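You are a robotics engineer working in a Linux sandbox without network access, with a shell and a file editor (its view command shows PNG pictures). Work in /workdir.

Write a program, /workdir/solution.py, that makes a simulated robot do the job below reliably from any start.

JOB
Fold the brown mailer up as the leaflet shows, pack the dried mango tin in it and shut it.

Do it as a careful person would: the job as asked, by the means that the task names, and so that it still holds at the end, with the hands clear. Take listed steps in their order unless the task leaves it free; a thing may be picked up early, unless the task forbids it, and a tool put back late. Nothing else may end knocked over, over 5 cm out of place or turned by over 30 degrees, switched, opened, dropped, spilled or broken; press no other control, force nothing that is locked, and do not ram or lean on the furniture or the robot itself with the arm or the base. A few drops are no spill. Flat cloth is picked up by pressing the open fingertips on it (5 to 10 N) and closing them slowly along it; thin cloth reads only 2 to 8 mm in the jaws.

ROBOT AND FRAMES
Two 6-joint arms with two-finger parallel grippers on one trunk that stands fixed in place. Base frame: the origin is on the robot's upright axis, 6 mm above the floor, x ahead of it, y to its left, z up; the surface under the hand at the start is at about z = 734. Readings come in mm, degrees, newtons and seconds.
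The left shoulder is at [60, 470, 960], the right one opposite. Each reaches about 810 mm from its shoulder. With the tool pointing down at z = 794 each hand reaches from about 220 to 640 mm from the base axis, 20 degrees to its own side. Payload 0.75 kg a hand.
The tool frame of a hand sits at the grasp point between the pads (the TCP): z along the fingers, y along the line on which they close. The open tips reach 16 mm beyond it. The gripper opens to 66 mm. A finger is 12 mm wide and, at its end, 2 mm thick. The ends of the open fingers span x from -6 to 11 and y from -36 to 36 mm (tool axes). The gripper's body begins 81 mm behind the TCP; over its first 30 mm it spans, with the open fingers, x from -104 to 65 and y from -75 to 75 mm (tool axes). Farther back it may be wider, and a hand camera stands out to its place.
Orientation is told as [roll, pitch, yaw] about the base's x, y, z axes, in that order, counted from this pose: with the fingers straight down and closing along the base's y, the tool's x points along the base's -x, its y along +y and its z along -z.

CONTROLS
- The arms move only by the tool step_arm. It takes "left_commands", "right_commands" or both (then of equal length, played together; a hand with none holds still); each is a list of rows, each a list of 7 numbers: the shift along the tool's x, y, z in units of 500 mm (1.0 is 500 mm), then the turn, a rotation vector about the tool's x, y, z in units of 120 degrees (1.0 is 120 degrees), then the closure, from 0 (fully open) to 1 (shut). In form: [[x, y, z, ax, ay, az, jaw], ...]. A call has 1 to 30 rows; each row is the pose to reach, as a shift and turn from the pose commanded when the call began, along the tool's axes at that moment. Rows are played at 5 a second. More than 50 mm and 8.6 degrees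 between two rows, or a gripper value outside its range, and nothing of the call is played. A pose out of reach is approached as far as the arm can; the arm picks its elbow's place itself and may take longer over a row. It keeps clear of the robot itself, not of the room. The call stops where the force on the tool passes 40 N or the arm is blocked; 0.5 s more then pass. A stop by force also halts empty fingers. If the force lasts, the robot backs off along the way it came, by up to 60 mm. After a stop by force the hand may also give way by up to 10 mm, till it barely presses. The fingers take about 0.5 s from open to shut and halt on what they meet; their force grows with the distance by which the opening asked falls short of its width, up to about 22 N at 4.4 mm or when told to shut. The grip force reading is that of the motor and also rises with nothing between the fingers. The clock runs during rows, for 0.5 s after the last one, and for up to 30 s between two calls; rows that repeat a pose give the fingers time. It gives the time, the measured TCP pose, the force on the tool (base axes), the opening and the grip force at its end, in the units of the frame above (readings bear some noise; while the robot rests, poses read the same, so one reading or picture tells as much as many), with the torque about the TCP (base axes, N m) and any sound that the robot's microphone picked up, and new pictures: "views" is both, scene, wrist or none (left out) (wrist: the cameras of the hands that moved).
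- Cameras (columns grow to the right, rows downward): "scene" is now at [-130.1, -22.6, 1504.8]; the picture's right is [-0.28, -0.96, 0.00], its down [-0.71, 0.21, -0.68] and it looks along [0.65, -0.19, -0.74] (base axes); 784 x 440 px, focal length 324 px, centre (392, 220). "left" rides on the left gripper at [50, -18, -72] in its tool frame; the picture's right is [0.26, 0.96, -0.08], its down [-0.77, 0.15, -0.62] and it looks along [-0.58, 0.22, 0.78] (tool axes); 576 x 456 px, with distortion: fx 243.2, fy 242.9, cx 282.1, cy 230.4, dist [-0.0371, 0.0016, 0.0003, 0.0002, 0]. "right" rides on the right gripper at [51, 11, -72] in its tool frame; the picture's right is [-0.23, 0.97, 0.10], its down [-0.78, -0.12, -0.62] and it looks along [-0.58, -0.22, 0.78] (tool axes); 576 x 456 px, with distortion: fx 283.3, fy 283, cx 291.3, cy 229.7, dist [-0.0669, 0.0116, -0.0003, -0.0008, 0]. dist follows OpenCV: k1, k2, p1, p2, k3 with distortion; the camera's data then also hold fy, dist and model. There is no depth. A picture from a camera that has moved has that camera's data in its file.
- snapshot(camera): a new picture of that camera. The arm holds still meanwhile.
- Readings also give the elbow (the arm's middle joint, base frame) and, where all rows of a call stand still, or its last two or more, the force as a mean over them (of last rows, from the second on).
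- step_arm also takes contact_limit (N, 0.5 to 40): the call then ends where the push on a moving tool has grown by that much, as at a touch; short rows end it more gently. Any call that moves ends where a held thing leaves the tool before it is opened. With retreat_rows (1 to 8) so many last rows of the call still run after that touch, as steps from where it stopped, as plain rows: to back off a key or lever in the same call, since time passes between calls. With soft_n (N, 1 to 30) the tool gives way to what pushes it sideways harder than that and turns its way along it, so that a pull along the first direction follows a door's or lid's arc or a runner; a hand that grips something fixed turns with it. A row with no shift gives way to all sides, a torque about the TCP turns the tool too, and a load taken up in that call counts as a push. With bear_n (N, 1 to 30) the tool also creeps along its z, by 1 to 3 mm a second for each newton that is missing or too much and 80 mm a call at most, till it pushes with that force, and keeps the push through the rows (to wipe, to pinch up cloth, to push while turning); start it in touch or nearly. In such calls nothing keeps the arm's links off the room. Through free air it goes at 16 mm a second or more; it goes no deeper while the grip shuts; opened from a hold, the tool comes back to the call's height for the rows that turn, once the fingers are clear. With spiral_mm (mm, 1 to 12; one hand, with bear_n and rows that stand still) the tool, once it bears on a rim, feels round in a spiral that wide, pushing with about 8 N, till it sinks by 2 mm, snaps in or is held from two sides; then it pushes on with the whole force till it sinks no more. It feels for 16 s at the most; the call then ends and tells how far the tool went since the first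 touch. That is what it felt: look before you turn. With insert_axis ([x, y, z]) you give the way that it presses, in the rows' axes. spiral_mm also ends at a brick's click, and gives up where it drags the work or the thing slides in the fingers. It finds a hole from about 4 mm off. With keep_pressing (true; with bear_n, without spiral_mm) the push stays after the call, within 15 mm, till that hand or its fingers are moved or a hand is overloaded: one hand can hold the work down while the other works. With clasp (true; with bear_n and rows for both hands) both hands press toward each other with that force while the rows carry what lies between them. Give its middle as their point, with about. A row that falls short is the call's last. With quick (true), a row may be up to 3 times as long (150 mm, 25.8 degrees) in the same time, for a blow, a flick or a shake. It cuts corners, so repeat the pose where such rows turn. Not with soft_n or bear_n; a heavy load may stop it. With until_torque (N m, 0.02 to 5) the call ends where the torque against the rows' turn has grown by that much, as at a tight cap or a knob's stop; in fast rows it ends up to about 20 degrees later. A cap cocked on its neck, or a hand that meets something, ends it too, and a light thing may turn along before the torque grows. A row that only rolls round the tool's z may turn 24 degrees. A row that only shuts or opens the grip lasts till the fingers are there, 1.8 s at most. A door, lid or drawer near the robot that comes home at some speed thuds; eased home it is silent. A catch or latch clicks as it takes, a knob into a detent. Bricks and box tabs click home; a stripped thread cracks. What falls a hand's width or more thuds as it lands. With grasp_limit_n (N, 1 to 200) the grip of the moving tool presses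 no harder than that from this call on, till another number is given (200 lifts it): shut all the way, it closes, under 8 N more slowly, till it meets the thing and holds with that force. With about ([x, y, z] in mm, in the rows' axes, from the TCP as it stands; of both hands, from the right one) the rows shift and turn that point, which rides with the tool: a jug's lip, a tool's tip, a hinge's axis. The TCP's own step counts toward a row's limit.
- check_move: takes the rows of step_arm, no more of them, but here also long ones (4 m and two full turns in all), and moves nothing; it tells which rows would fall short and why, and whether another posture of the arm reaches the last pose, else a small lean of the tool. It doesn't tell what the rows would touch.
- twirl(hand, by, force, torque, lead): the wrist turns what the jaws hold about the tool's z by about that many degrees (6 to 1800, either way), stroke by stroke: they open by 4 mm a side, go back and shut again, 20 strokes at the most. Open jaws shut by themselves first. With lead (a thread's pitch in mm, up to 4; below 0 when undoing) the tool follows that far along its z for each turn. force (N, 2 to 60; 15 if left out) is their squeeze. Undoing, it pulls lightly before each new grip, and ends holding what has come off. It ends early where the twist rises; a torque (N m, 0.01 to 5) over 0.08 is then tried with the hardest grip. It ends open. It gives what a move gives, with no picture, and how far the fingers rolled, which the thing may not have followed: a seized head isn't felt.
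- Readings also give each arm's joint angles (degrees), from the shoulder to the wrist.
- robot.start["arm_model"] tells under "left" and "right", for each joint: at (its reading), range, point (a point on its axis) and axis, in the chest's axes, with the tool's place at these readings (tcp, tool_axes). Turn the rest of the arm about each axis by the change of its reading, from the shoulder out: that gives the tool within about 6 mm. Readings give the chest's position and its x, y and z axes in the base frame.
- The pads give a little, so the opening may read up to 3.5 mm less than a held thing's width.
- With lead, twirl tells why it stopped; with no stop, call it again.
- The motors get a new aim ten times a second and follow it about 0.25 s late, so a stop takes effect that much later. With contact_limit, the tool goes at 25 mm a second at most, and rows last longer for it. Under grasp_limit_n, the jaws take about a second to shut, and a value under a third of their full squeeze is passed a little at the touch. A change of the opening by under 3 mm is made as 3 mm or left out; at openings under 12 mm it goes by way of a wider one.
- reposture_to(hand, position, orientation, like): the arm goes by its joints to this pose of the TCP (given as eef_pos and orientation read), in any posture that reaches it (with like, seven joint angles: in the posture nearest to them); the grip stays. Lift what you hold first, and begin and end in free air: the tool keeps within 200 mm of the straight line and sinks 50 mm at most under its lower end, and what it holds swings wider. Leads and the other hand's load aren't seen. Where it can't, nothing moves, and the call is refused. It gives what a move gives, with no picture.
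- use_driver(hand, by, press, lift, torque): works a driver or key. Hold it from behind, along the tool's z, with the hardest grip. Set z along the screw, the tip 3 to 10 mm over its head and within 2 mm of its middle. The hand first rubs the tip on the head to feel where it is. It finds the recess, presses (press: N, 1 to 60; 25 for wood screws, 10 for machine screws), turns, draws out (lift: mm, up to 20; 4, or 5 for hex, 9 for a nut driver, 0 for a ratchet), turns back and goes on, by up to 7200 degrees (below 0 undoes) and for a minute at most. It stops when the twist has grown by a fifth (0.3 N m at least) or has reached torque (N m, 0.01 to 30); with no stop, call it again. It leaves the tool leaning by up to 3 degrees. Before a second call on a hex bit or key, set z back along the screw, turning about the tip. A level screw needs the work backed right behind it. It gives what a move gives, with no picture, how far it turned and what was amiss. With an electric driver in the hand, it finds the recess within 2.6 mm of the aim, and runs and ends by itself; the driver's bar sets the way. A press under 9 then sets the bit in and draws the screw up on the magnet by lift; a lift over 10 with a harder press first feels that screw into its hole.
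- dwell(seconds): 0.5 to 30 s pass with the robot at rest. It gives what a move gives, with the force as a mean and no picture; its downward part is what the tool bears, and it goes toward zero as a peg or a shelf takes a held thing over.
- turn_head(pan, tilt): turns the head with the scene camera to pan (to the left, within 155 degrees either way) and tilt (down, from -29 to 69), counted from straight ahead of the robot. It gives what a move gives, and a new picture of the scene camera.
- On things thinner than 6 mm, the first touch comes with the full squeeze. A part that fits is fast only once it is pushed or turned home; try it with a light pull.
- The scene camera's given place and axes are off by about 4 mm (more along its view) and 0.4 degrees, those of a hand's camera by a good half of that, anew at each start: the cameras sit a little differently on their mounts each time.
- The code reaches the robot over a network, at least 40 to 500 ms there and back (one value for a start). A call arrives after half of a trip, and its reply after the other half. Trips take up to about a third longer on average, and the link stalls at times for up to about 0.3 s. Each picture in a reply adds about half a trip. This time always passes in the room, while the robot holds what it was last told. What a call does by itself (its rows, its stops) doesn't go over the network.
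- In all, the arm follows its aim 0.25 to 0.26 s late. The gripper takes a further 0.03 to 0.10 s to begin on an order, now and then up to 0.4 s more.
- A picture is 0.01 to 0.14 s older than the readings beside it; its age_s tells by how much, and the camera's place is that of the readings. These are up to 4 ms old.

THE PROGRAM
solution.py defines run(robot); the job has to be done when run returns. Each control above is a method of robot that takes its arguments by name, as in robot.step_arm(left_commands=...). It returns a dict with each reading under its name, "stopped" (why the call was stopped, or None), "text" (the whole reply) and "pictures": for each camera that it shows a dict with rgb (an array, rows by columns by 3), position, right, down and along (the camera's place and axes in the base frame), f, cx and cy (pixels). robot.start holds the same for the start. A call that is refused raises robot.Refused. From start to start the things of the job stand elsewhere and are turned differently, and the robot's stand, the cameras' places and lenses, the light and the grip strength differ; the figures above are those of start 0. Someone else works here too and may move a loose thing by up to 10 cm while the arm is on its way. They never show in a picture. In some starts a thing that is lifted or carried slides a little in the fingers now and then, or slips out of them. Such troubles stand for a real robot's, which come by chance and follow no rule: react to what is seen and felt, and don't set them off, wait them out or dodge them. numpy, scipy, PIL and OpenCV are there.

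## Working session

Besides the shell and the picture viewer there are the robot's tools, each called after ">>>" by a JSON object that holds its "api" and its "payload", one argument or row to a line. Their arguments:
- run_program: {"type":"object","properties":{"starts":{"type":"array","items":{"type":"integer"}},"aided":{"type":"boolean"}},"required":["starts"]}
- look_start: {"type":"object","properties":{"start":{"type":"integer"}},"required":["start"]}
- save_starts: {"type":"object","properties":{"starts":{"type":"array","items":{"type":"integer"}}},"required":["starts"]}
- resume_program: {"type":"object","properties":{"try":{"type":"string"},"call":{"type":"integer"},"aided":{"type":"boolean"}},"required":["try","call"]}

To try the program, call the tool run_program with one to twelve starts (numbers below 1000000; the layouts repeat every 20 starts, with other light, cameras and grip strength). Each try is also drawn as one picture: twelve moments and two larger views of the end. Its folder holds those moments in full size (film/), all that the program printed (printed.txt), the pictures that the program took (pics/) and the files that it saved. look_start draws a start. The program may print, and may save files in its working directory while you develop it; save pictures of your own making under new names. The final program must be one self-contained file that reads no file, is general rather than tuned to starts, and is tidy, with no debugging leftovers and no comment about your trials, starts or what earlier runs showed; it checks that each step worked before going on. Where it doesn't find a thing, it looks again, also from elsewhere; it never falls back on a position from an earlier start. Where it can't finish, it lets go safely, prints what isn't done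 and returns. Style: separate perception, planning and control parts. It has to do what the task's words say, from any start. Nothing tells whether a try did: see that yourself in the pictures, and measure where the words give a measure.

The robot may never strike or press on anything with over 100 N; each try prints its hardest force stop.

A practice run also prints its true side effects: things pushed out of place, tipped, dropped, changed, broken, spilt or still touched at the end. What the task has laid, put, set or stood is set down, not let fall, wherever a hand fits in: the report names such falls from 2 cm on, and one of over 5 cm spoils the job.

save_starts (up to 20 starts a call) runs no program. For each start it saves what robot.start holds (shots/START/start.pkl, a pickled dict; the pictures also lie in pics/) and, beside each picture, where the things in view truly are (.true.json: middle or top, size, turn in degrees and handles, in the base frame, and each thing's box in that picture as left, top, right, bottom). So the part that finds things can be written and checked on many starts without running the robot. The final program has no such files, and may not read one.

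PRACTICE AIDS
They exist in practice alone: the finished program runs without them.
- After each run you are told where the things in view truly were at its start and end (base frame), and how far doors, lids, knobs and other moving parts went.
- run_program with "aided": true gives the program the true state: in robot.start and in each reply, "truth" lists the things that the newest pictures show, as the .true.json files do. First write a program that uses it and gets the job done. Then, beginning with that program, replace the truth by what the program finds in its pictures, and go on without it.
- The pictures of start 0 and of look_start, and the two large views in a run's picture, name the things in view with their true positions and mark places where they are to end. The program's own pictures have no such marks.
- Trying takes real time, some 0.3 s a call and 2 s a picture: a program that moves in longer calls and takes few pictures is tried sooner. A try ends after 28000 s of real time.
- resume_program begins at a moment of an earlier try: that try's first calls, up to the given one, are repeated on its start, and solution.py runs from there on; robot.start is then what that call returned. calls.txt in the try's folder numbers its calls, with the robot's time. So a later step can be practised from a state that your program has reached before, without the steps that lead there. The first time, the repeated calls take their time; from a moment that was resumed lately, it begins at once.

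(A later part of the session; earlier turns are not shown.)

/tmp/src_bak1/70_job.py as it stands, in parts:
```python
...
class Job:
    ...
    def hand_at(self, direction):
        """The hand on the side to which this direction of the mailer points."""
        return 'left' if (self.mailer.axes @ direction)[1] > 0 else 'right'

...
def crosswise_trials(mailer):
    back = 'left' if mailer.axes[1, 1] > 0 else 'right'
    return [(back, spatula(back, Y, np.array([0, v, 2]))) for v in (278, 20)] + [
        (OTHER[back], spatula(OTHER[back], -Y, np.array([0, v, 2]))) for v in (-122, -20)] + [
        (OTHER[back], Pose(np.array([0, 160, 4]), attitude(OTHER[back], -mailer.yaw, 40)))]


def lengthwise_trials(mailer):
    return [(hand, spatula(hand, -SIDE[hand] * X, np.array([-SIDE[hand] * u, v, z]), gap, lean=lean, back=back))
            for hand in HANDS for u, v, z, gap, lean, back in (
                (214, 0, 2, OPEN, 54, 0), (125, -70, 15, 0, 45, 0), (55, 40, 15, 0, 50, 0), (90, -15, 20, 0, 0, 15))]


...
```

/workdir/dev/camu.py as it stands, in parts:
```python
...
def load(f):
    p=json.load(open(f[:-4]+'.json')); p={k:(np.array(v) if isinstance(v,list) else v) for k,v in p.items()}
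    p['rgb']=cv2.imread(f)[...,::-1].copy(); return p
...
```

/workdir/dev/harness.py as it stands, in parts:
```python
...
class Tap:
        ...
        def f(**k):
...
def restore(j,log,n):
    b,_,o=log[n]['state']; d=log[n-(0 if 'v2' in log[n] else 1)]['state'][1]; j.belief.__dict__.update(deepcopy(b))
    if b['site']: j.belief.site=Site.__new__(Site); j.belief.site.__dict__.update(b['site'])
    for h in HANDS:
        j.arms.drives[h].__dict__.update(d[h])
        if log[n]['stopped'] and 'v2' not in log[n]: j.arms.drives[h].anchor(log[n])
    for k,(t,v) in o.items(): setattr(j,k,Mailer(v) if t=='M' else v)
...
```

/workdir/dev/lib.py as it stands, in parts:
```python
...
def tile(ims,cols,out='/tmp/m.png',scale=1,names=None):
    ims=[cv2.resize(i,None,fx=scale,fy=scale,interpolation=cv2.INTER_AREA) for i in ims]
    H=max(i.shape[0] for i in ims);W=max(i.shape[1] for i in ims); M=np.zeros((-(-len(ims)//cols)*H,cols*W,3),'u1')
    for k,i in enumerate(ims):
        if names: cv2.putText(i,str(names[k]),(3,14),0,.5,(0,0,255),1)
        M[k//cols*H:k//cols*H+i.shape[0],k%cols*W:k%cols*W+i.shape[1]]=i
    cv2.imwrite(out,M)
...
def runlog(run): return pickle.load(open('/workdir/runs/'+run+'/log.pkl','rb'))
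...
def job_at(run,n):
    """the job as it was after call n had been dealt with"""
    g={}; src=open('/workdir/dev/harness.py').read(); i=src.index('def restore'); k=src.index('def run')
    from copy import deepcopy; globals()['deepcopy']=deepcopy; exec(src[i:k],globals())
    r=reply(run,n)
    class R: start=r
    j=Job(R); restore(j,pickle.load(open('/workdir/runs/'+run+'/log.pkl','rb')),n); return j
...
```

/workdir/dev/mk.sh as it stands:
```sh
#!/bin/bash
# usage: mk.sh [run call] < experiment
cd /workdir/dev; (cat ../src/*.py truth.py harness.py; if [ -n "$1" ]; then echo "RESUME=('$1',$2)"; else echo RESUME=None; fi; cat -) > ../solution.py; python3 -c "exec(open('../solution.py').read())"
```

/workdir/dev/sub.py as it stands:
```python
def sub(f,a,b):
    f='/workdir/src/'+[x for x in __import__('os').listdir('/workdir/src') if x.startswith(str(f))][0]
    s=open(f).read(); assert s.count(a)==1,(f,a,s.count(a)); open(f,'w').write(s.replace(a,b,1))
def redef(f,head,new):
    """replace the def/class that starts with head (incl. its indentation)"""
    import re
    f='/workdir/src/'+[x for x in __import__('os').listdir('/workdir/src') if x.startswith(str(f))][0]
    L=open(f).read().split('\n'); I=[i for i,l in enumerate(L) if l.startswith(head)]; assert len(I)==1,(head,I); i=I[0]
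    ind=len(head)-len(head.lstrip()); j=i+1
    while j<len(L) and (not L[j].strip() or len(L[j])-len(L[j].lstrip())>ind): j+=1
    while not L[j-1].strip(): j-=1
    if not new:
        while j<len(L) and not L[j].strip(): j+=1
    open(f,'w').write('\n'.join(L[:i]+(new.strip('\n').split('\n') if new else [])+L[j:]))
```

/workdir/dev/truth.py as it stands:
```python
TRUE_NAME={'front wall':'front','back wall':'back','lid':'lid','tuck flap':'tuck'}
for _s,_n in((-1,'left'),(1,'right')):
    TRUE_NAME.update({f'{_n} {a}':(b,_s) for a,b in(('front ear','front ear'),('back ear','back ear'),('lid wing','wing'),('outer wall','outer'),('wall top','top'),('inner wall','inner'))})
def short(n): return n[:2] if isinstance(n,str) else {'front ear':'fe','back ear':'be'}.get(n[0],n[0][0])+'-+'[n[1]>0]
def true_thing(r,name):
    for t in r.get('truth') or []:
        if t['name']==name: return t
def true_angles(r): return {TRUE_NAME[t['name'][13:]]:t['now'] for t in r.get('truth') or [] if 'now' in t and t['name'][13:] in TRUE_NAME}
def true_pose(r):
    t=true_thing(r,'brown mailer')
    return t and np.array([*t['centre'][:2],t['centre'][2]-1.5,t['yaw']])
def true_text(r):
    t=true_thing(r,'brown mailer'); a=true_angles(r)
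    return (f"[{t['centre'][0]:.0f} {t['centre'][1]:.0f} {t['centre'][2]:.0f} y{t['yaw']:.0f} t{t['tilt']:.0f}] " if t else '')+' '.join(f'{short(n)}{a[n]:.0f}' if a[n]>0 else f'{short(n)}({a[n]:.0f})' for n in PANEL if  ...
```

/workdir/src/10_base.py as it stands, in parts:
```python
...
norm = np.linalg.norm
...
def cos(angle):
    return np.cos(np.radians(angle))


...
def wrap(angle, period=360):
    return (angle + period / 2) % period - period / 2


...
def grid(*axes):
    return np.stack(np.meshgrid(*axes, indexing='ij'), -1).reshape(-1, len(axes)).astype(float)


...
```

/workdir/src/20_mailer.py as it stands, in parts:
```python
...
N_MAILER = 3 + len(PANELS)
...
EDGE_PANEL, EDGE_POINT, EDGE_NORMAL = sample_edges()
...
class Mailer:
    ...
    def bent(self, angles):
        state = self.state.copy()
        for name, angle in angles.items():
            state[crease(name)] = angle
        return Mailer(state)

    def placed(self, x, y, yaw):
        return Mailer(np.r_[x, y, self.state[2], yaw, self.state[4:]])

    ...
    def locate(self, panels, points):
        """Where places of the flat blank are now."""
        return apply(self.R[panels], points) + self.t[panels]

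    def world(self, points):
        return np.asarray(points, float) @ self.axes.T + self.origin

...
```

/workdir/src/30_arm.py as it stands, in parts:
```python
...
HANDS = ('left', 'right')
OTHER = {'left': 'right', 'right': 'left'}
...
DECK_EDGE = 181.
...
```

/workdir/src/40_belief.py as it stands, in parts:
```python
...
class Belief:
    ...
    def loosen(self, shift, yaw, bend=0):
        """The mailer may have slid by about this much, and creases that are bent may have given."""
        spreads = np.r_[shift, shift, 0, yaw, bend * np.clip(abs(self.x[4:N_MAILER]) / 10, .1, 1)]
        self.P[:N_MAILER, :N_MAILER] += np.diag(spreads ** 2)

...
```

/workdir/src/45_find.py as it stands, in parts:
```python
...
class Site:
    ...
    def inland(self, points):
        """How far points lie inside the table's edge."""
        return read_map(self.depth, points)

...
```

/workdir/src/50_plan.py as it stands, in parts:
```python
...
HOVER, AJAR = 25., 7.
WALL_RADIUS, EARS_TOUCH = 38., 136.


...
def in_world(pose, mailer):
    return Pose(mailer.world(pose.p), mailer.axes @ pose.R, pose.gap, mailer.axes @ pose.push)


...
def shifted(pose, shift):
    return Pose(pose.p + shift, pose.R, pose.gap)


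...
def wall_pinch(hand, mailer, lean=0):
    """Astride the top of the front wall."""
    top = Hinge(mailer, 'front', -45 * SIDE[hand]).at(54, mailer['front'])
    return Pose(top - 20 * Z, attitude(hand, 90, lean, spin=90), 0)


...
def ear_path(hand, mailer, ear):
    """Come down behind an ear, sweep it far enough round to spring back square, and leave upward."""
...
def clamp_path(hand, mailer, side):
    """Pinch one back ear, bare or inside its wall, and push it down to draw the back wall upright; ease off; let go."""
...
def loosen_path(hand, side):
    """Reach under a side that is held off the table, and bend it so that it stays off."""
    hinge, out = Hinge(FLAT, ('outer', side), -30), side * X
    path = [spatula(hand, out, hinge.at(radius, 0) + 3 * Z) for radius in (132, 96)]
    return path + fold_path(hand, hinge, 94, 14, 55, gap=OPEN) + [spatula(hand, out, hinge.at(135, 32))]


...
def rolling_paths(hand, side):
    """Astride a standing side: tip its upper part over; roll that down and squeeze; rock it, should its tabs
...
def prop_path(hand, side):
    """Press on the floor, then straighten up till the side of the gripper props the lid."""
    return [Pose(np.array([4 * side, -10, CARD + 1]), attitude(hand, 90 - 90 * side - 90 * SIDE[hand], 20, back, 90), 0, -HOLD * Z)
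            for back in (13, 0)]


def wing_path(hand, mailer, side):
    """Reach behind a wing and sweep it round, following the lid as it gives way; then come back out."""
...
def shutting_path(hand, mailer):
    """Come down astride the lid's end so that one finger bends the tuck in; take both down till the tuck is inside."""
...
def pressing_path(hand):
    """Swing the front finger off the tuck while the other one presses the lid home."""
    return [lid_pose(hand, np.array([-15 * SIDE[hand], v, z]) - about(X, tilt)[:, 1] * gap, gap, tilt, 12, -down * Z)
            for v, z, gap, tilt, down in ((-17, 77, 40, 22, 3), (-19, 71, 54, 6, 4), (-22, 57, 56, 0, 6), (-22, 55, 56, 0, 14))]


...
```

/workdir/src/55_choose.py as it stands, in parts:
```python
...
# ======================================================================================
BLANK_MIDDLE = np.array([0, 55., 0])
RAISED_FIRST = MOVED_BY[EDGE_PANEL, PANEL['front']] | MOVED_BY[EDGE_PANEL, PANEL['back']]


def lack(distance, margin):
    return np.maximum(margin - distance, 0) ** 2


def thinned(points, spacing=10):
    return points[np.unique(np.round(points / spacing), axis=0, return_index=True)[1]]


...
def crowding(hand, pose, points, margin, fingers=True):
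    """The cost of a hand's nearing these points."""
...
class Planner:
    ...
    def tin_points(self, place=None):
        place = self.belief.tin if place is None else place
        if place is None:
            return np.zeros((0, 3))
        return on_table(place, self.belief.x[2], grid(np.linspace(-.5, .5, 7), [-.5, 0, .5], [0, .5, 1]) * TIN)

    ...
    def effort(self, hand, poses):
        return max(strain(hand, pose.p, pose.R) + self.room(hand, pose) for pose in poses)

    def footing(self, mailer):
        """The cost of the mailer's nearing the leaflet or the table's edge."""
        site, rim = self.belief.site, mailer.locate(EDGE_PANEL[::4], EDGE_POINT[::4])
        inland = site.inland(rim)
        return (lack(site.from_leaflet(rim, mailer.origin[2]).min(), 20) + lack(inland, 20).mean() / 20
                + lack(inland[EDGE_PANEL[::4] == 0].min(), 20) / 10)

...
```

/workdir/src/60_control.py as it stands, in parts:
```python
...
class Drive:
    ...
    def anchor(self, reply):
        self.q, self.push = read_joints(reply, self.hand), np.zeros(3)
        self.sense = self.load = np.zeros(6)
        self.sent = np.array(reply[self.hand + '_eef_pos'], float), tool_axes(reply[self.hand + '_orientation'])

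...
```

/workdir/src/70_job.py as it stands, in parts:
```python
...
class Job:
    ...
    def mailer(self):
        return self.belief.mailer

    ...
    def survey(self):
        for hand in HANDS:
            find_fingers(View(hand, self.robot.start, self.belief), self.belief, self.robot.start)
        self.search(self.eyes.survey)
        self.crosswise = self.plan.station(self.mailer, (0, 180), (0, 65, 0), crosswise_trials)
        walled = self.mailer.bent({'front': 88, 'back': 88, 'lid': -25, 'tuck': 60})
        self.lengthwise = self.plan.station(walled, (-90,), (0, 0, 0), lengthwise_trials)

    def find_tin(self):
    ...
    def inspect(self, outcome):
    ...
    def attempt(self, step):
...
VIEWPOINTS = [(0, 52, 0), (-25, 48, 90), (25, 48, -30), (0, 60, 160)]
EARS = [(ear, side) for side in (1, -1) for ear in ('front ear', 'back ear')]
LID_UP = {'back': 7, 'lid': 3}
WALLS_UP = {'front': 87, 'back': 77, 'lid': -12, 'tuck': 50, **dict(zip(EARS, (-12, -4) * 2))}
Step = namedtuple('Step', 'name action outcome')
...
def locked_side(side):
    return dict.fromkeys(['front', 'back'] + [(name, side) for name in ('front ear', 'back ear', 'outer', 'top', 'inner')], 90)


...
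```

View /tmp/m.png

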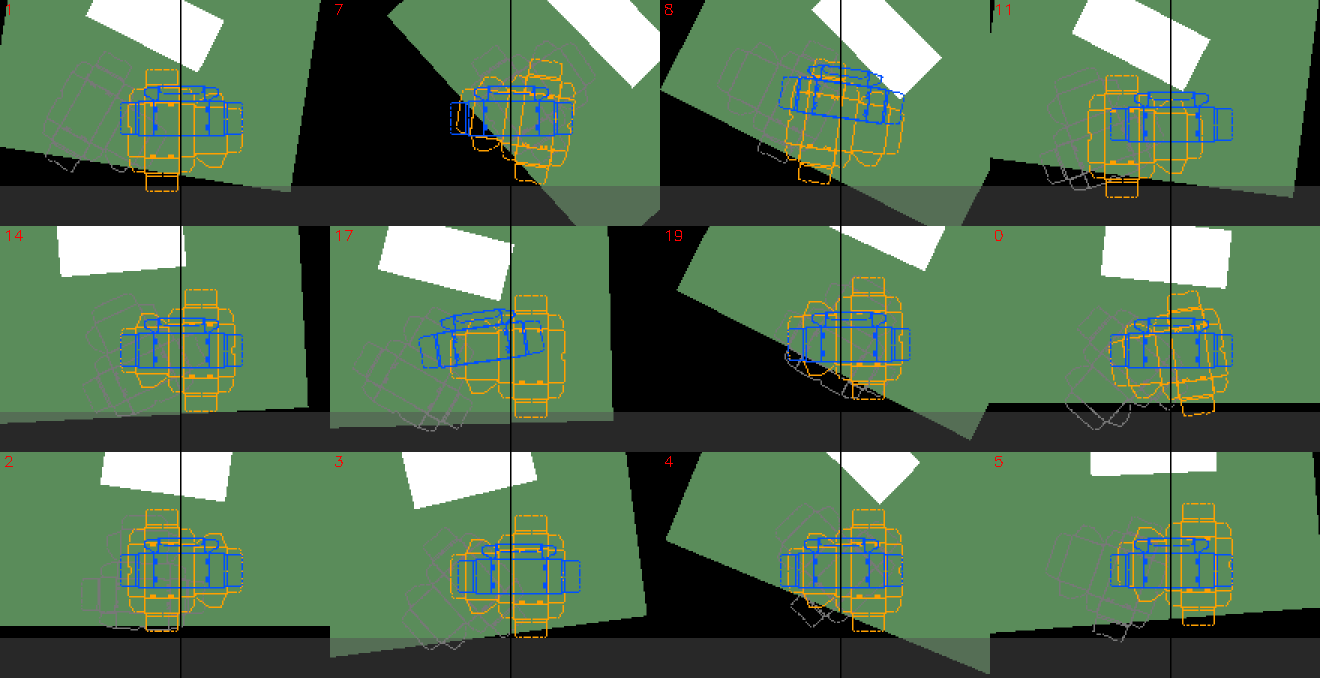

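```bash
cd /workdir && python3 - <<'E'
exec(open('/workdir/dev/sub.py').read())
redef(55,'    def station','''
    def station(self, mailer, yaws, middle, trials):
        """Where the mailer should lie, near one of these yaws, for the hands to take the trial poses."""
        least, best = np.inf, None
        for yaw in np.add.outer([0, -8, 8, -16, 16, -24, 24], yaws).ravel():
            turned = mailer.placed(0, 0, yaw)
            poses, nearest = trials(turned), turned.locate(EDGE_PANEL, EDGE_POINT)[RAISED_FIRST, 0].min()
            for place in grid(np.arange(300, 490, 15), np.arange(-100, 101, 20)):
                state = mailer.placed(*place - turned.world(middle)[:2], yaw)
                cost = (self.footing(state) + lack(state.origin[0] + nearest - DECK_EDGE, 25) + abs(wrap(yaw - mailer.yaw)) / 3
                        + norm([*(place - [380, 0]) / [25, 15], wrap(yaw, 90) / 4]) ** 2)
                for hand, pose in poses:
                    if cost < least:
                        cost += (self.effort(hand, [shifted(in_world(pose, state), dx * X) for dx in (-8, 8)]) / 3
                                 + lack(self.belief.site.inland(state.world(pose.p)), 30) * (pose.p[2] < 5) / 10)
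                if cost < least:
                    least, best = cost, state
        return best
''')
E
(python3 dev/maps.py 1 7 8 11 14 17 19 0) 2>&1 | sed 's/, 0/ ./g' | tail -20; python3 - <<'E'
import json
t=json.load(open('/workdir/shots/8/pics/000_scene.true.json')); t=t if isinstance(t,list) else t['things']
print([x for x in t if 'leaf' in x['name']])
E
```

```text
1 1s [375  65 180] foot 10 eff [0 . . . .] [405   0 -90] foot 0 eff [0 . . . . . . . . . . . . . . . . . . . . . . . . .] 
7 2s [ 395 -104   -8] foot 21 eff [0 . . . .] [420 -20 -98] foot 34 eff [0 . . . . . . . . . . . . . . ., 67, 43 . ., 33 . . . . .] 
8 4s [390  65 180] foot 7 eff [0 . . . .] [ 375 -100  -98] foot 51 eff [0 . . . . . . . . . . . . . . ., 433, 19 . . . . . . ., 157] 
11 1s [345 145 180] foot 19 eff [0 . . . .] [390   0 -90] foot 0 eff [0 . . . . . . . . . . . . . . . . . . . . . . . . .] 
14 1s [390 -65   0] foot 0 eff [0 . . . .] [405   0 -90] foot 0 eff [0 . . . . . . . . . . . . . . . . . . . . . . . . .] 
17 2s [375 -65   0] foot 0 eff [0 . . . .] [420  60 -82] foot 0 eff [0 . ., 16, 10 . . . . . . . . . . . . . . . . . . . . .] 
19 1s [435 -85   0] foot 9 eff [0 . . . .] [420 -20 -90] foot 1 eff [0 . . . . . . . . . . . . . . . . . . . . . . . . .] 
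0 1s [375 -65   0] foot 4 eff [0 . . . .] [390   0 -90] foot 0 eff [0 . ., 2 . . . . . . . . . . . ., 2 . . . . . . . . .] 
[{'name': 'leaflet', 'centre': [681.0, -124.0, 881.0], 'size': [420.0, 193.0, 265.0], 'yaw': -138.0, 'tilt': 0, 'foot_top_z': [748.0, 1014.0], 'box': [325, 138, 437, 257]}]
```

View /workdir/runs/088_start8/film.png

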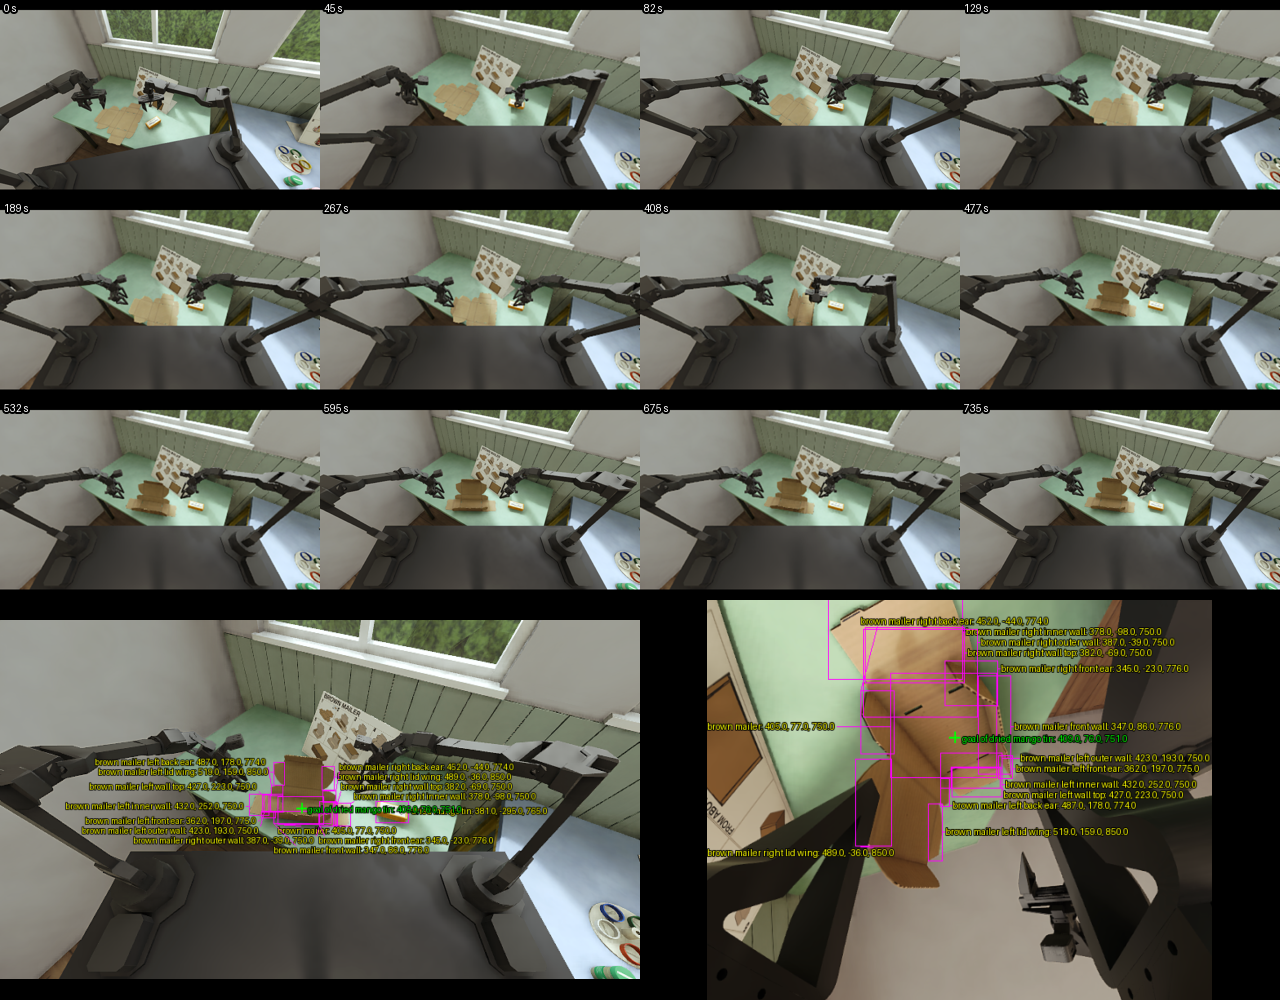

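```bash
cd /workdir && python3 - <<'E'
exec(open('/workdir/dev/sub.py').read())
redef(55,'    def station','''
    def cramp(self, mailer, trials, tin, enough=np.inf):
        """The cost of taking the trial poses where the mailer lies, summed till it is enough."""
        rim = mailer.locate(EDGE_PANEL, EDGE_POINT)
        cost = (self.footing(mailer) + lack(rim[RAISED_FIRST, 0].min() - DECK_EDGE, 25)
                + lack(norm(rim[::4, None] - tin, axis=-1).min(initial=25), 25))
        for hand, pose in trials:
            if cost < enough:
                low, pose = pose.p[2] < 5, in_world(pose, mailer)
                cost += (self.effort(hand, [shifted(pose, dx * X) for dx in (-8, 8)]) + crowding(hand, pose, tin, 25)) / 3
                cost += lack(self.belief.site.inland(pose.p), 30) * low / 10
        return cost

    def station(self, home, trials, middle=0 * X, tin=NO_POINTS, least=np.inf):
        """The cost and the state of the best place near home for these trials; no state if none costs under least."""
        best = None
        for yaw in home.yaw + np.array([0, -8, 8, -16, 16, -24, 24]):
            turned = home.placed(0, 0, yaw)
            poses = trials(turned)
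            for shift in sorted(grid(np.arange(-90, 121, 15), np.arange(-120, 121, 20), [0]), key=norm):
                state = home.placed(*(home.world(middle) + shift - turned.world(middle))[:2], yaw)
                cost = remoteness(state, home, middle)
                cost += self.cramp(state, poses, tin, least - cost) if cost < least else 0
                if cost < least:
                    least, best = cost, state
        return least, best

    def crosswise_station(self):
        """Where the flat blank should lie: with its lid toward one arm and its front toward the other."""
        mailer = self.belief.mailer
        options = [self.station(mailer.placed(WORK_X, -65 * cos(yaw), yaw), crosswise_trials, 65 * Y) for yaw in (0, 180)]
        return min(options, key=lambda option: option[0] + abs(wrap(option[1].yaw - mailer.yaw)) / 3)[1]

    def lengthwise_station(self):
        """Where the tray should lie, on the whole: with its front toward the robot."""
        return self.station(self.belief.mailer.bent(WALLS_UP).placed(WORK_X, 0, -90), lengthwise_trials)[1]

    def roomier_station(self, trials):
        """A place for the tray that is clearly better for these trials than where it lies, or None."""
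        mailer, tin = self.belief.mailer, self.tin_points()
        home = mailer.placed(WORK_X, 0, -90)
        present = remoteness(mailer, home) + self.cramp(mailer, trials(mailer), tin)
        state = self.station(home, trials, tin=tin, least=present - 30)[1]
        return state if state and remoteness(mailer, state) > .5 else None
''')
redef(55,'def lengthwise_trials','''
def ear_trials(side, mailer):
    hand = hand_at(mailer, side * X)
    return [(hand, pose) for ear in ('front ear', 'back ear') for pose in ear_path(hand, mailer, (ear, side))[:-1:4]]


def side_trials(side, mailer):
    hand = hand_at(mailer, side * X)
    return [(hand, loosen_path(hand, side)[0]), (hand, rolling_paths(hand, side)[3][-1]),
            (OTHER[hand], clamp_path(OTHER[hand], mailer, -side)[3]), (OTHER[hand], wall_pinch(OTHER[hand], mailer, 10))]


def wing_trials(side, mailer):
    hand = hand_at(mailer, side * X)
    return [(hand, pose) for pose in wing_path(hand, mailer, side)[0][::13]] + [(OTHER[hand], prop_path(OTHER[hand], -side)[0])]


def lid_trials(mailer):
    hand = 'left' if mailer.origin[1] > 0 else 'right'
    return [(hand, pose) for pose in shutting_path(hand, mailer)[::3] + pressing_path(hand)[-1:]]


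def lengthwise_trials(mailer):
    return [trial for trials in (ear_trials, side_trials, wing_trials) for side in (-1, 1) for trial in trials(side, mailer)]
''')
sub(55,"def thinned(","""def remoteness(mailer, home, middle=0 * X):
    miss = np.r_[(mailer.world(middle) - home.world(middle))[:2], wrap(mailer.yaw - home.yaw)]
    return norm(miss / [25, 15, 4]) ** 2


def thinned(""")
sub(55,"BLANK_MIDDLE = np.array([0, 55., 0])","BLANK_MIDDLE = np.array([0, 55., 0])\nWORK_X = 390.\nNO_POINTS = np.zeros((0, 3))")
sub(55,"return np.zeros((0, 3))\n        return on_table","return NO_POINTS\n        return on_table")
s=open('/workdir/src/70_job.py').read()
i=s.index("EARS = ["); k=s.index("Step = ")
consts=s[i:k]; open('/workdir/src/70_job.py','w').write(s[:i]+s[k:])
sub(50,"WALL_RADIUS, EARS_TOUCH = 38., 136.\n","WALL_RADIUS, EARS_TOUCH = 38., 136.\n"+consts)
E
cat > dev/maps.py <<'E'
exec(open('/workdir/dev/lib.py').read())
ims=[];names=[]
for s in map(int,sys.argv[1:]):
    run=[d for d in sorted(glob.glob(f'/workdir/runs/*_start{s}')) if os.path.exists(d+'/log.pkl') and os.path.getsize(d+'/log.pkl')>0 and d>'/workdir/runs/070' and 3 in runlog(d.split('/')[-1])][-1].split('/')[-1]
    j=job_at(run,3); t=time.time(); m=j.mailer; P=j.plan
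    a=P.crosswise_station(); b=P.lengthwise_station(); j.belief.tin=None
    I=lambda st:','.join(str(int(round(x))) for x in st.state[[0,1,3]])
    print(s,f'{time.time()-t:.0f}s',I(a),int(P.cramp(a,crosswise_trials(a),NO_POINTS)),I(b),end=' | ')
    j.belief.x[:N_MAILER]=b.state
    for name,tr in [('E+',partial(ear_trials,1)),('E-',partial(ear_trials,-1)),('S-',partial(side_trials,-1)),('S+',partial(side_trials,1)),('W-',partial(wing_trials,-1)),('W+',partial(wing_trials,1)),('L',lid_trials)]:
        if name=='S-': j.belief.x[:N_MAILER]=j.mailer.bent(dict.fromkeys(EARS,88)).state
        if name=='W-': j.belief.x[:N_MAILER]=j.mailer.bent({**locked_side(1),**locked_side(-1),'lid':-20}).state
        g=P.roomier_station(tr)
        if g: j.belief.x[:N_MAILER]=g.state; print('->',I(g),end=' ')
        print(name+str(int(P.cramp(j.mailer,tr(j.mailer),NO_POINTS))),end=' ')
    print(f'{time.time()-t:.0f}s')
E
(python3 dev/maps.py 1 7 8 11 14 17 19 0 2 3 4 5 9 10 12 13 18) 2>&1 | tail -20
```

```text
1 1s 381,64,188 6 420,0,-90 | E+0 E-0 S-0 S+0 W-0 W+0 -> 390,0,-90 L0 2s
7 3s 435,-85,0 27 420,-20,-98 | E+164 E-35 S-32 S+32 W-24 W+24 L24 5s
8 4s 390,65,180 9 360,-120,-98 | -> 330,-120,-82 E+245 -> 405,20,-90 E-0 S-0 S+0 W-0 -> 315,-20,-98 W+0 -> 390,0,-90 L0 6s
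11 1s 345,145,180 19 390,-20,-90 | E+0 E-8 S-0 S+0 W-0 W+0 -> 360,0,-98 L0 2s
14 1s 390,-65,0 0 390,0,-90 | E+6 E-6 S-0 S+0 W-0 W+0 L0 2s
17 2s 375,-65,0 0 420,60,-82 | E+0 E-21 S-0 S+0 W-0 W+0 L0 3s
19 1s 435,-85,0 10 420,0,-90 | E+12 E-12 S-11 S+11 W-8 W+8 -> 420,-20,-90 L0 2s
0 1s 375,-65,0 4 390,0,-90 | E+8 E-8 S-0 S+0 W-0 W+0 L0 2s
2 1s 405,65,180 1 405,0,-90 | E+0 E-0 S-0 S+0 W-0 W+0 L3 2s
3 1s 405,-65,0 0 390,-20,-90 | E+3 E-13 S-0 S+0 W-0 W+0 L0 2s
4 1s 405,-85,0 4 420,0,-90 | E+0 E-0 S-0 S+0 W-0 W+0 -> 390,0,-90 L0 2s
5 1s 405,-65,0 6 405,0,-90 | E+0 E-0 S-0 S+0 W-0 W+0 L0 2s
9 1s 420,85,180 4 420,0,-90 | E+0 E-0 S-0 S+0 W-0 W+0 L20 2s
10 1s 390,65,180 2 405,20,-90 | E+4 E-0 S-0 S+0 W-0 W+0 L0 2s
12 1s 405,65,180 1 420,0,-90 | E+0 E-0 S-0 S+0 W-0 W+0 -> 390,0,-90 L0 2s
13 1s 420,-65,0 5 405,0,-90 | E+0 E-0 S-0 S+0 W-0 W+0 L2 2s
18 1s 390,-65,0 0 390,60,-90 | -> 405,0,-90 E+1 -> 390,60,-90 E-1 S-0 S+0 W-0 W+0 L0 3s
```

```bash
cd /workdir && python3 - <<'E'
exec(open('/workdir/dev/sub.py').read())
redef(55,'def ear_trials','''
def ear_trials(ear, mailer):
    hand = hand_at(mailer, ear[1] * X)
    return [(hand, pose) for pose in ear_path(hand, mailer, ear)[:-1:4]]
''')
redef(55,'def lengthwise_trials','''
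def lengthwise_trials(mailer):
    return (sum((ear_trials(ear, mailer) for ear in EARS), [])
            + sum((side_trials(side, mailer) + wing_trials(side, mailer) for side in (-1, 1)), []))
''')
s=open('dev/maps.py').read().replace("[('E+',partial(ear_trials,1)),('E-',partial(ear_trials,-1)),","[(short(e),partial(ear_trials,e)) for e in EARS]+[");open('dev/maps.py','w').write(s)
E
(python3 dev/maps.py 1 7 8 11 17 18) 2>&1 | tail -20; grep -n "" runs/088_start11/printed.txt | sed -n '/get the lid/,/turn the tray/p' | cut -c1-210 | head -24; cat runs/089_start14/calls.txt | sed -n 28,62p | cut -c1-110 | awk '{printf "%s | ", $0} END{print ""}' | cut -c1-1500
```

```text
1 1s 381,64,188 6 420,0,-90 | fe+0 be+0 fe-0 be-0 S-0 S+0 W-0 W+0 -> 390,0,-90 L0 2s
7 2s 435,-85,0 27 420,-20,-98 | -> 465,-20,-90 fe+4 -> 450,0,-106 be+13 fe-8 -> 465,-20,-90 be-4 S-4 -> 450,-20,-98 S+3 W-0 W+36 L0 4s
8 3s 390,65,180 9 360,-120,-98 | -> 360,60,-82 fe+3 -> 330,-40,-98 be+6 -> 405,20,-90 fe-0 be-0 S-0 S+0 W-0 -> 315,-20,-98 W+0 -> 390,0,-90 L0 5s
11 1s 345,145,180 19 390,-20,-90 | fe+0 be+0 fe-8 be-0 S-0 S+0 W-0 W+0 -> 360,0,-98 L0 3s
17 2s 375,-65,0 0 420,60,-82 | fe+0 be+0 -> 405,0,-90 fe-0 -> 360,0,-90 be-0 S-0 S+0 W-0 W+0 L0 4s
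18 2s 390,-65,0 0 390,60,-90 | -> 405,0,-90 fe+1 be+0 fe-1 -> 360,0,-90 be-0 S-0 S+0 W-11 W+0 L1 3s
19:STEP #41 120s get the lid off the table
20:#43 126s look q0.87 [320 -112 750 y-15]  | [315 -113 750 y-15 t0] 
21:#49 141s look q0.75 [319 -112 750 y-15] li7 | [315 -113 749 y-15 t0] li8
22:#52 155s look q0.72 [319 -112 750 y-15] li7 | [315 -113 750 y-15 t0] li8
23:  => [315 -113 750 y-15 t0] li8 
24:STEP #52 155s crease the tuck
25:#54 161s look q0.77 [319 -112 750 y-15] li7 | [315 -113 750 y-15 t0] li8
26:#61 181s look q0.75 [319 -112 750 y-15] li6 tu67 | [315 -113 750 y-15 t0] li8 tu66
27:  => [315 -113 750 y-15 t0] li8 tu66 
28:STEP #61 181s lay the blank straight
29:#63 193s look q0.83 [319 -112 750 y-15] li6 tu67 | [315 -113 750 y-15 t0] li8 tu66
30:#69 207s look q0.73 [318 -119 749 y-12] li7 tu68 | [313 -120 750 y-13 t0] li9 tu66
31:  => [313 -120 750 y-13 t0] li9 tu66 
32:STEP #69 207s raise the front and back walls
33:#72 216s look q0.79 [318 -119 749 y-12] li7 tu68 | [313 -120 750 y-13 t0] li9 tu66
34:#83 254s LOOK FAILED the mailer is not where it should be | [322 -105 767 y-12 t12] fr21 ba5 li138 tu79 fe-(-36) w-(-4) o-(-6) w+(-4)
35:Trying to raise the front and back walls: the mailer is not where it should be.
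36:#87 268s LOOK FAILED the mailer is not where it should be | [324 -105 755 y-11 t5] fr19 ba9 li79 tu66 fe-(-15)
37:#90 284s LOOK FAILED the mailer is not where it should be | [324 -105 755 y-11 t5] fr19 ba9 li79 tu66 fe-(-15)
38:#93 299s LOOK FAILED the mailer is not where it should be | [324 -105 755 y-11 t5] fr19 li79 tu66 fe-(-15)
39:#97 313s LOOK FAILED the mailer is not where it should be | [324 -105 755 y-11 t5] fr19 ba9 li79 tu66 fe-(-15)
40:#101 330s LOOK FAILED the mailer is not where it should be | [324 -105 755 y-11 t5] fr19 ba9 li79 tu66 fe-(-15)
41:  File "solution.py", line 1545, in look
42:    return self.eyes.track(self.arms.pictures(), outcome or {})
28 83.0 s step_arm | 29 84.9 s step_arm | 30 88.5 s step_arm | 31 90.5 s step_arm | 32 94.4 s step_arm | 33 95.6 s step_arm | 34 100.5 s step_arm | 35 101.8 s step_arm | 36 104.5 s step_arm | 37 106.7 s step_arm | 38 108.7 s step_arm | 39 115.0 s step_arm | 40 118.0 s step_arm | 41 119.2 s step_arm | 42 124.7 s step_arm | 43 128.6 s step_arm | 44 129.8 s step_arm | 45 135.6 s step_arm | 46 136.8 s step_arm | 47 139.3 s step_arm | 48 142.5 s step_arm | 49 148.3 s step_arm | 50 150.1 s step_arm | 51 152.7 s step_arm | 52 156.7 s step_arm | 53 157.9 s step_arm | 54 169.2 s step_arm | 55 173.1 s step_arm | 56 174.2 s step_arm | 57 176.9 s step_arm | 58 179.2 s step_arm | 59 186.3 s step_arm | 60 192.6 s step_arm | 61 194.9 s step_arm | 62 199.0 s step_arm | 
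```

```bash
cd /workdir && ls runs/089_start14/pics | grep scene.png | head -24 | tr '\n' ' '; sed -n 62,80p runs/089_start14/calls.txt | tr '\n' '|'; cat > /tmp/a.py <<'E'
exec(open('/workdir/dev/lib.py').read())
fs=sorted(glob.glob('/workdir/runs/089_start14/pics/*_scene.png'))[9:21]
tile([cv2.imread(f)[120:310,250:540].copy() for f in fs],4,scale=1.15,names=[f.split('/')[-1][:3] for f in fs])
E
python3 /tmp/a.py
```

```text
000_scene.png 002_scene.png 003_scene.png 007_scene.png 009_scene.png 021_scene.png 024_scene.png 032_scene.png 035_scene.png 043_scene.png 045_scene.png 053_scene.png 057_scene.png 059_scene.png 068_scene.png 072_scene.png 081_scene.png 085_scene.png 098_scene.png 102_scene.png 105_scene.png 111_scene.png 114_scene.png 123_scene.png 62 199.0 s step_arm|63 200.2 s step_arm|64 208.7 s step_arm|65 212.8 s step_arm|66 213.9 s step_arm|67 216.6 s step_arm|68 218.8 s step_arm|69 221.0 s step_arm|70 227.0 s step_arm|71 234.1 s step_arm|72 235.6 s step_arm|73 238.0 s step_arm|74 242.5 s step_arm|75 249.5 s step_arm|76 253.4 s step_arm|77 254.6 s step_arm|78 260.0 s step_arm|79 262.6 s step_arm|80 267.3 s step_arm|
```

View /tmp/m.png

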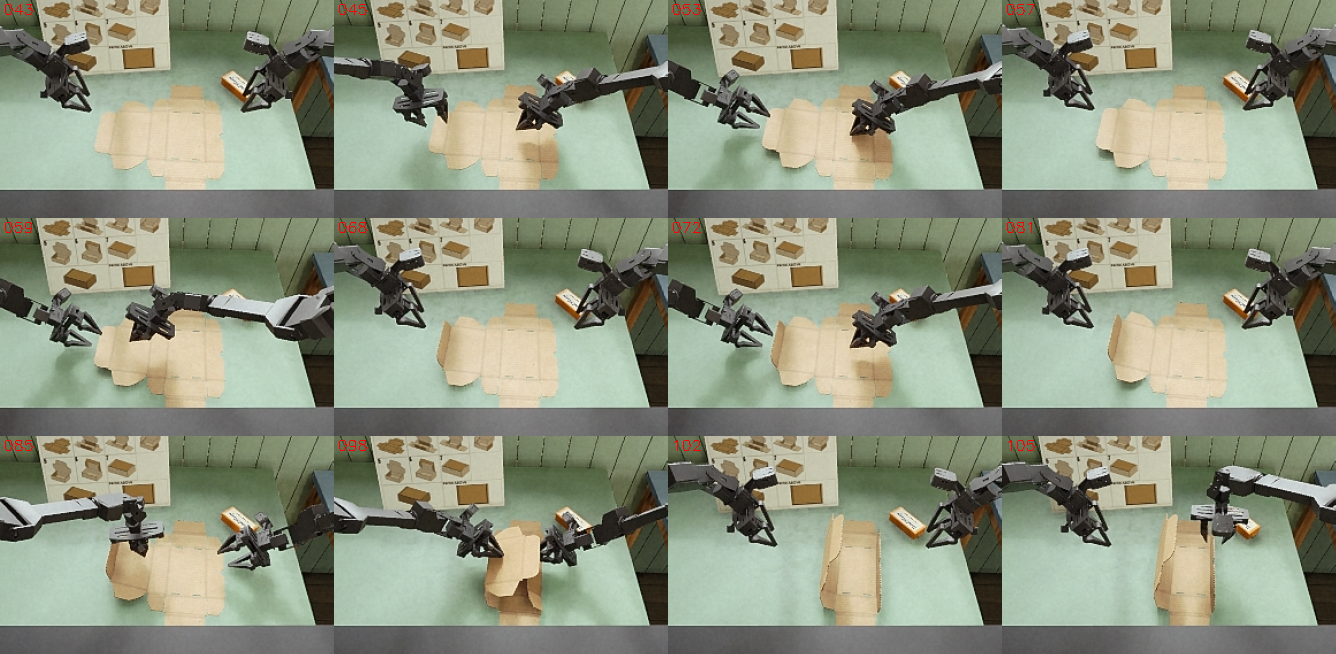

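```bash
cd /workdir && python3 - <<'E'
exec(open('/workdir/dev/sub.py').read())
sub(70,"""        self.crosswise = self.plan.station(self.mailer, (0, 180), (0, 65, 0), crosswise_trials)
        walled = self.mailer.bent({'front': 88, 'back': 88, 'lid': -25, 'tuck': 60})
        self.lengthwise = self.plan.station(walled, (-90,), (0, 0, 0), lengthwise_trials)
""","""        self.crosswise, self.lengthwise = self.plan.crosswise_station(), self.plan.lengthwise_station()
""")
E
cat dev/truth.py | head -30; dev/mk.sh <<'E'
def main(j):
    restore(j,pickle.load(open('/workdir/runs/090_start14/log.pkl','rb')),59)
    for h in HANDS: j.arms.drives[h].anchor(j.robot.start)
    j.belief.loosen(10,5,8); j.inspect({})
    Tap.verbose=2
    j.attempt(Step('bend',j.bend_lid,LID_UP))
    j.attempt(Step('walls',j.raise_walls,WALLS_UP))
E
```

```text
TRUE_NAME={'front wall':'front','back wall':'back','lid':'lid','tuck flap':'tuck'}
for _s,_n in((-1,'left'),(1,'right')):
    TRUE_NAME.update({f'{_n} {a}':(b,_s) for a,b in(('front ear','front ear'),('back ear','back ear'),('lid wing','wing'),('outer wall','outer'),('wall top','top'),('inner wall','inner'))})
def short(n): return n[:2] if isinstance(n,str) else {'front ear':'fe','back ear':'be'}.get(n[0],n[0][0])+'-+'[n[1]>0]
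def true_thing(r,name):
    for t in r.get('truth') or []:
        if t['name']==name: return t
def true_angles(r): return {TRUE_NAME[t['name'][13:]]:t['now'] for t in r.get('truth') or [] if 'now' in t and t['name'][13:] in TRUE_NAME}
def true_pose(r):
    t=true_thing(r,'brown mailer')
    return t and np.array([*t['centre'][:2],t['centre'][2]-1.5,t['yaw']])
def true_text(r):
    t=true_thing(r,'brown mailer'); a=true_angles(r)
    return (f"[{t['centre'][0]:.0f} {t['centre'][1]:.0f} {t['centre'][2]:.0f} y{t['yaw']:.0f} t{t['tilt']:.0f}] " if t else '')+' '.join(f'{short(n)}{a[n]:.0f}' if a[n]>0 else f'{short(n)}({a[n]:.0f})' for n in PANEL if n in a and abs(a[n])>2)
```

>>> {"api": "resume_program", "payload": {
  "try": "089_start14",
  "call": 53,
  "aided": true
}}

```text
start 14: the program ran to its end; ended at 273 s after 31 calls; force stops 0; side effects: none; picture: runs/091_start14/film.png
truly, at the start (base frame, mm): brown mailer middle [317.0, 125.0, 744.0], turned -65.0 degrees; dried mango tin middle [522.0, -57.0, 759.0], turned 14.0 degrees; brown mailer inside top [320.0, 127.0, 745.0], turned -65.0 degrees; brown mailer left lid wing middle [426.0, 284.0, 744.0], turned to 0.0 degrees (shut 90.0, open 0.0); oregano jar middle [278.0, -827.0, 776.0], turned -93.0 degrees; brown mailer left back ear middle [344.0, 261.0, 744.0], turned to 0.0 degrees (shut 90.0, open 0.0); brown mailer lid middle [466.0, 193.0, 744.0], turned to -0.0 degrees (shut 90.0, open 0.0); brown mailer tuck flap middle [537.0, 226.0, 744.0], turned to -0.0 degrees (shut 90.0, open 0.0); brown mailer back wall middle [392.0, 160.0, 744.0], turned to -0.0 degrees (shut 90.0, open 0.0); brown mailer left outer wall middle [268.0, 232.0, 744.0], turned to -0.0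 degrees (shut 90.0, open 0.0); brown mailer left wall top middle [255.0, 259.0, 744.0], turned to 0.0 degrees (shut 90.0, open 0.0); brown mailer left inner wall middle [243.0, 286.0, 744.0], turned to 0.0 degrees (shut 90.0, open 0.0); nutmeg jar middle [249.0, -906.0, 776.0], turned -84.0 degrees; brown mailer right lid wing middle [508.0, 104.0, 744.0], turned to 0.0 degrees (shut 90.0, open 0.0); large carousel tray middle [434.0, -915.0, 759.0], turned -93.0 degrees; brown mailer right back ear middle [437.0, 57.0, 744.0], turned to 0.0 degrees (shut 90.0, open 0.0)
truly, at the end (base frame, mm): brown mailer middle [394.0, -74.0, 744.0], turned -5.0 degrees; dried mango tin middle [574.0, -249.0, 759.0], turned 37.0 degrees; brown mailer inside top [394.0, -70.0, 745.0], turned -5.0 degrees; brown mailer tuck flap middle [399.0, -16.0, 883.0], turned to 50.7 degrees (shut 90.0, open 0.0); brown mailer lid middle [402.0, 17.0, 820.0], turned to 78.6 degrees (shut 90.0, open 0.0); brown mailer left lid wing middle [303.0, 26.0, 821.0], turned to -1.4 degrees (shut 90.0, open 0.0); brown mailer front wall middle [389.0, -133.0, 770.0], turned to 82.6 degrees (shut 90.0, open 0.0); brown mailer right lid wing middle [500.0, 9.0, 821.0], turned to -1.4 degrees (shut 90.0, open 0.0); brown mailer left front ear middle [277.0, -124.0, 769.0], turned to -1.3 degrees (shut 90.0, open 0.0); brown mailer back wall middle [401.0, 7.0, 755.0], turned to 25.0 degrees (shut 90.0, open 0.0); brown mailer right front ear middle [500.0, -143.0, 769.0], turned to -1.3 degrees (shut 90.0, open 0.0); brown mailer left back ear middle [289.0, 15.0, 754.0], turned to 0.1 degrees (shut 90.0, open 0.0); brown mailer left outer wall middle [277.0, -64.0, 744.0], turned to 0.0 degrees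 (shut 90.0, open 0.0); brown mailer right back ear middle [512.0, -4.0, 754.0], turned to 0.1 degrees (shut 90.0, open 0.0); brown mailer right outer wall middle [511.0, -84.0, 744.0], turned to 0.0 degrees (shut 90.0, open 0.0); brown mailer left wall top middle [247.0, -61.0, 744.0], turned to -0.0 degrees (shut 90.0, open 0.0)
truly, parts that move: brown mailer left lid wing turns from 90 (shut) to 0 (open) degrees: 0 at the start, -1.4 to 0.1 on the way, -1.4 at the end; brown mailer left back ear turns from 90 (shut) to 0 (open) degrees: 0 at the start, 0 to 0.1 on the way, 0.1 at the end; brown mailer lid turns from 90 (shut) to 0 (open) degrees: -0 at the start, -0 to 131.7 on the way, 78.6 at the end; brown mailer tuck flap turns from 90 (shut) to 0 (open) degrees: -0 at the start, -0 to 129.4 on the way, 50.7 at the end; brown mailer back wall turns from 90 (shut) to 0 (open) degrees: -0 at the start, -0.4 to 35.2 on the way, 25 at the end; brown mailer left outer wall turns from 90 (shut) to 0 (open) degrees: -0 at the start, -0 to 0.8 on the way, 0 at the end; brown mailer left wall top turns from 90 (shut) to 0 (open) degrees: 0 at the start, 0 to 0 on the way, -0 at the end; brown mailer left inner wall turns from 90 (shut) to 0 (open) degrees: 0 at the start, 0 to 0 on the way, -0 at the end
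```

```bash
cd /workdir && cut -c1-190 runs/091_start14/printed.txt | grep -v "^ *$" | head -36; grep -h -A1 "raise the front" runs/08[78]*/printed.txt runs/090*/printed.txt | grep look | cut -d'|' -f2 | cut -d']' -f2 | tr '\n' ';';  echo; grep -h -A2 "raise the front" runs/08[78]*/printed.txt runs/090*/printed.txt | grep "fr1[0-9][0-9]" | cut -d'|' -f2 | cut -d']' -f2 | cut -c1-20| tr '\n' ';'
```

```text
#2 161s look q0.83 [391 -67 741 y-3] li7 tu68 | [392 -66 744 y-3 t0] li8 tu66
STEP #2 161s bend
#3 166s l(7,269,24)e(7,-3,7)w66 F(-4,1,3) | [392 -66 744 y-3 t0] li8 tu66
#4 168s l(2,271,17)e(2,-1,0)w66 F(2,0,2) | [392 -66 744 y-3 t0] li8 tu66
#5 172s r(1,7,34)e(1,-3,5)w0 F(-3,-4,3) | [392 -66 744 y-3 t0] li8 tu66
#6 174s look q0.86 [391 -67 741 y-3] li7 tu67 | [392 -66 744 y-3 t0] li8 tu66
#7 176s r(1,9,5)e(1,-1,5)w0 F(-2,-3,2) | [392 -66 744 y-3 t0] li8 tu66
#8 179s r(0,7,3)e(0,-3,-1)w0 F(1,3,12) | [392 -67 744 y-4 t0] li8 tu66
#9 186s l(-1,177,87)e(-1,0,1)w66 F(0,0,-5) r(1,4,3)e(1,-6,-1)w0 F(2,-1,14) | [393 -71 744 y-5 t0] ba9 li38 tu66
#10 193s l(0,276,32)e(0,-3,3)w66 F(5,-2,-5) r(1,4,3)e(1,-6,-1)w0 F(0,-2,15) | [393 -71 744 y-5 t0] li18 tu60
#11 196s r(1,9,36)e(1,-1,7)w0 F(4,4,-5) | [392 -71 744 y-5 t0] li18 tu60
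#12 200s l(-9,257,174)e(-3,1,2)w66 F(0,1,-3) r(16,-140,179)e(-1,-1,6)w66 F(5,4,-2) | [392 -71 744 y-5 t0] li18 tu60
#13 201s look q0.82 [391 -72 740 y-5] li16 tu63 | [392 -71 744 y-5 t0] li18 tu60
  => [392 -71 744 y-5 t0] li18 tu60 
STEP #13 201s walls
#14 210s r(23,-123,22)e(-1,1,6)w66 F(0,-1,2) | [392 -71 744 y-5 t0] li18 tu60
#15 214s l(23,127,28)e(-1,-1,-1)w0 F(-7,6,1) | [392 -71 744 y-5 t0] li18 tu60
#16 215s look q0.84 [391 -72 741 y-5] li17 tu63 | [392 -71 744 y-5 t0] li18 tu60
#17 218s l(24,128,3)e(0,0,3)w0 F(-4,4,9) | [393 -67 773 y-5 t16] li16 tu60
#18 220s l(24,128,4)e(0,0,0)w0 F(4,-3,18) | [393 -68 773 y-5 t16] li16 tu60
#19 223s r(25,-104,9)e(1,-2,4)w66 F(-4,-2,4) | [393 -68 773 y-5 t16] li16 tu60
#20 229s l(22,17,4)e(-2,-1,0)w0 F(6,-6,16) | [392 -70 744 y-5 t0] fr10 li16
#21 236s l(22,17,5)e(-2,-1,1)w0 F(5,-1,19) r(19,-26,38)e(-5,5,7)w18 F(1,0,6) | [392 -70 744 y-5 t0] fr132 li16
#22 238s l(22,17,5)e(-2,-1,1)w0 F(4,-2,18) r(18,-25,36)e(-6,6,7)w7 F(1,0,6) | [392 -70 744 y-5 t0] fr134 li16
#23 241s l(21,19,25)e(-3,1,-4)w0 F(9,-8,-5) | [392 -69 744 y-5 t0] fr134 li16
#24 246s l(14,250,33)e(0,-1,2)w6 F(-4,2,3) | [392 -69 744 y-5 t0] fr134 li16 tu60
#25 253s l(13,101,140)e(-1,0,-1)w6 F(-7,5,2) | [392 -70 751 y-5 t7] fr140 ba35 li49 tu60 fe-(-8) fe+(-8)
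#26 257s l(13,55,48)e(-1,-3,8)w6 F(-8,11,9) | [394 -76 744 y-5 t0] fr137 ba21 li131 tu31 fe-(-2) fe+(-2)
#27 258s LOOK FAILED the mailer is not where it should be | [394 -76 744 y-5 t0] fr137 ba20 li132 tu30 fe-(-3) fe+(-3)
Trying to walls: the mailer is not where it should be.
#28 263s l(12,112,68)e(0,-1,1)w66 F(6,-4,-4) | [394 -76 744 y-5 t0] fr137 ba24 li82 tu51 fe-(-3) fe+(-3)
#29 266s r(21,-88,59)e(1,1,5)w66 F(6,4,-4) | [394 -74 744 y-5 t0] fr83 ba25 li82 tu51
#30 271s l(-15,219,175)e(-2,0,2)w66 F(7,-3,0) r(19,-175,179)e(-2,0,6)w66 F(1,2,-4) | [394 -74 744 y-5 t0] fr83 ba25 li79 tu51
#31 273s look q0.53 [392 -75 740 y-5] fr83 ba80 li(-3) tu112 fe-(-4) be-3 fe+(-6) be+(-4) | [394 -74 744 y-5 t0] fr83 ba25 li79 tu51
  => [394 -74 744 y-5 t0] fr83 ba25 li79 tu51 WRONG tu112 li-3 ba80
 ba6 li4 tu63; ba5 li6 tu67; ba3 li8 tu65; ba7 li6 tu69; ba7 tu66; li9 tu68; li9 tu66; ba4 li8 tu66; ba4 li8 tu65; li13 tu73; fr83 ba71 li6 tu74; li4 tu73 fe-89 be-90 fe+89 be+87; li4 tu73 fe-89 be-90 fe+89 be+87; li4 tu73 fe-89 be-90 fe+89 be+87; li4 tu73 fe-89 be-90 fe+89 be+87; ba6 li5 tu65; fr22 ba8 li6 tu65; fr22 ba8 li6 tu65; fr86 ba76 li(-7) tu49 fe-(-6) fe+(-6); ba4 li7 tu64; ba4 li9 tu66; ba5 li7 tu64; ba4 li12 tu66; ba5 li8 tu65;
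 fr140 ba101 li7 tu6; fr141 ba106 li9 tu6; fr142 ba103 li13 tu; fr140 ba110 li5 tu6; fr140 ba104 li3 tu6; fr140 ba106 li12 tu; fr141 ba104 li11 tu; fr142 ba105 li11 tu; fr138 ba115 li16 tu; fr138 ba106 li9 tu6; fr140 ba102 li12 tu; fr142 ba103 li13 tu; fr142 ba103 li12 tu; fr143 ba106 li9 tu6; fr141 ba105 li10 tu;
```

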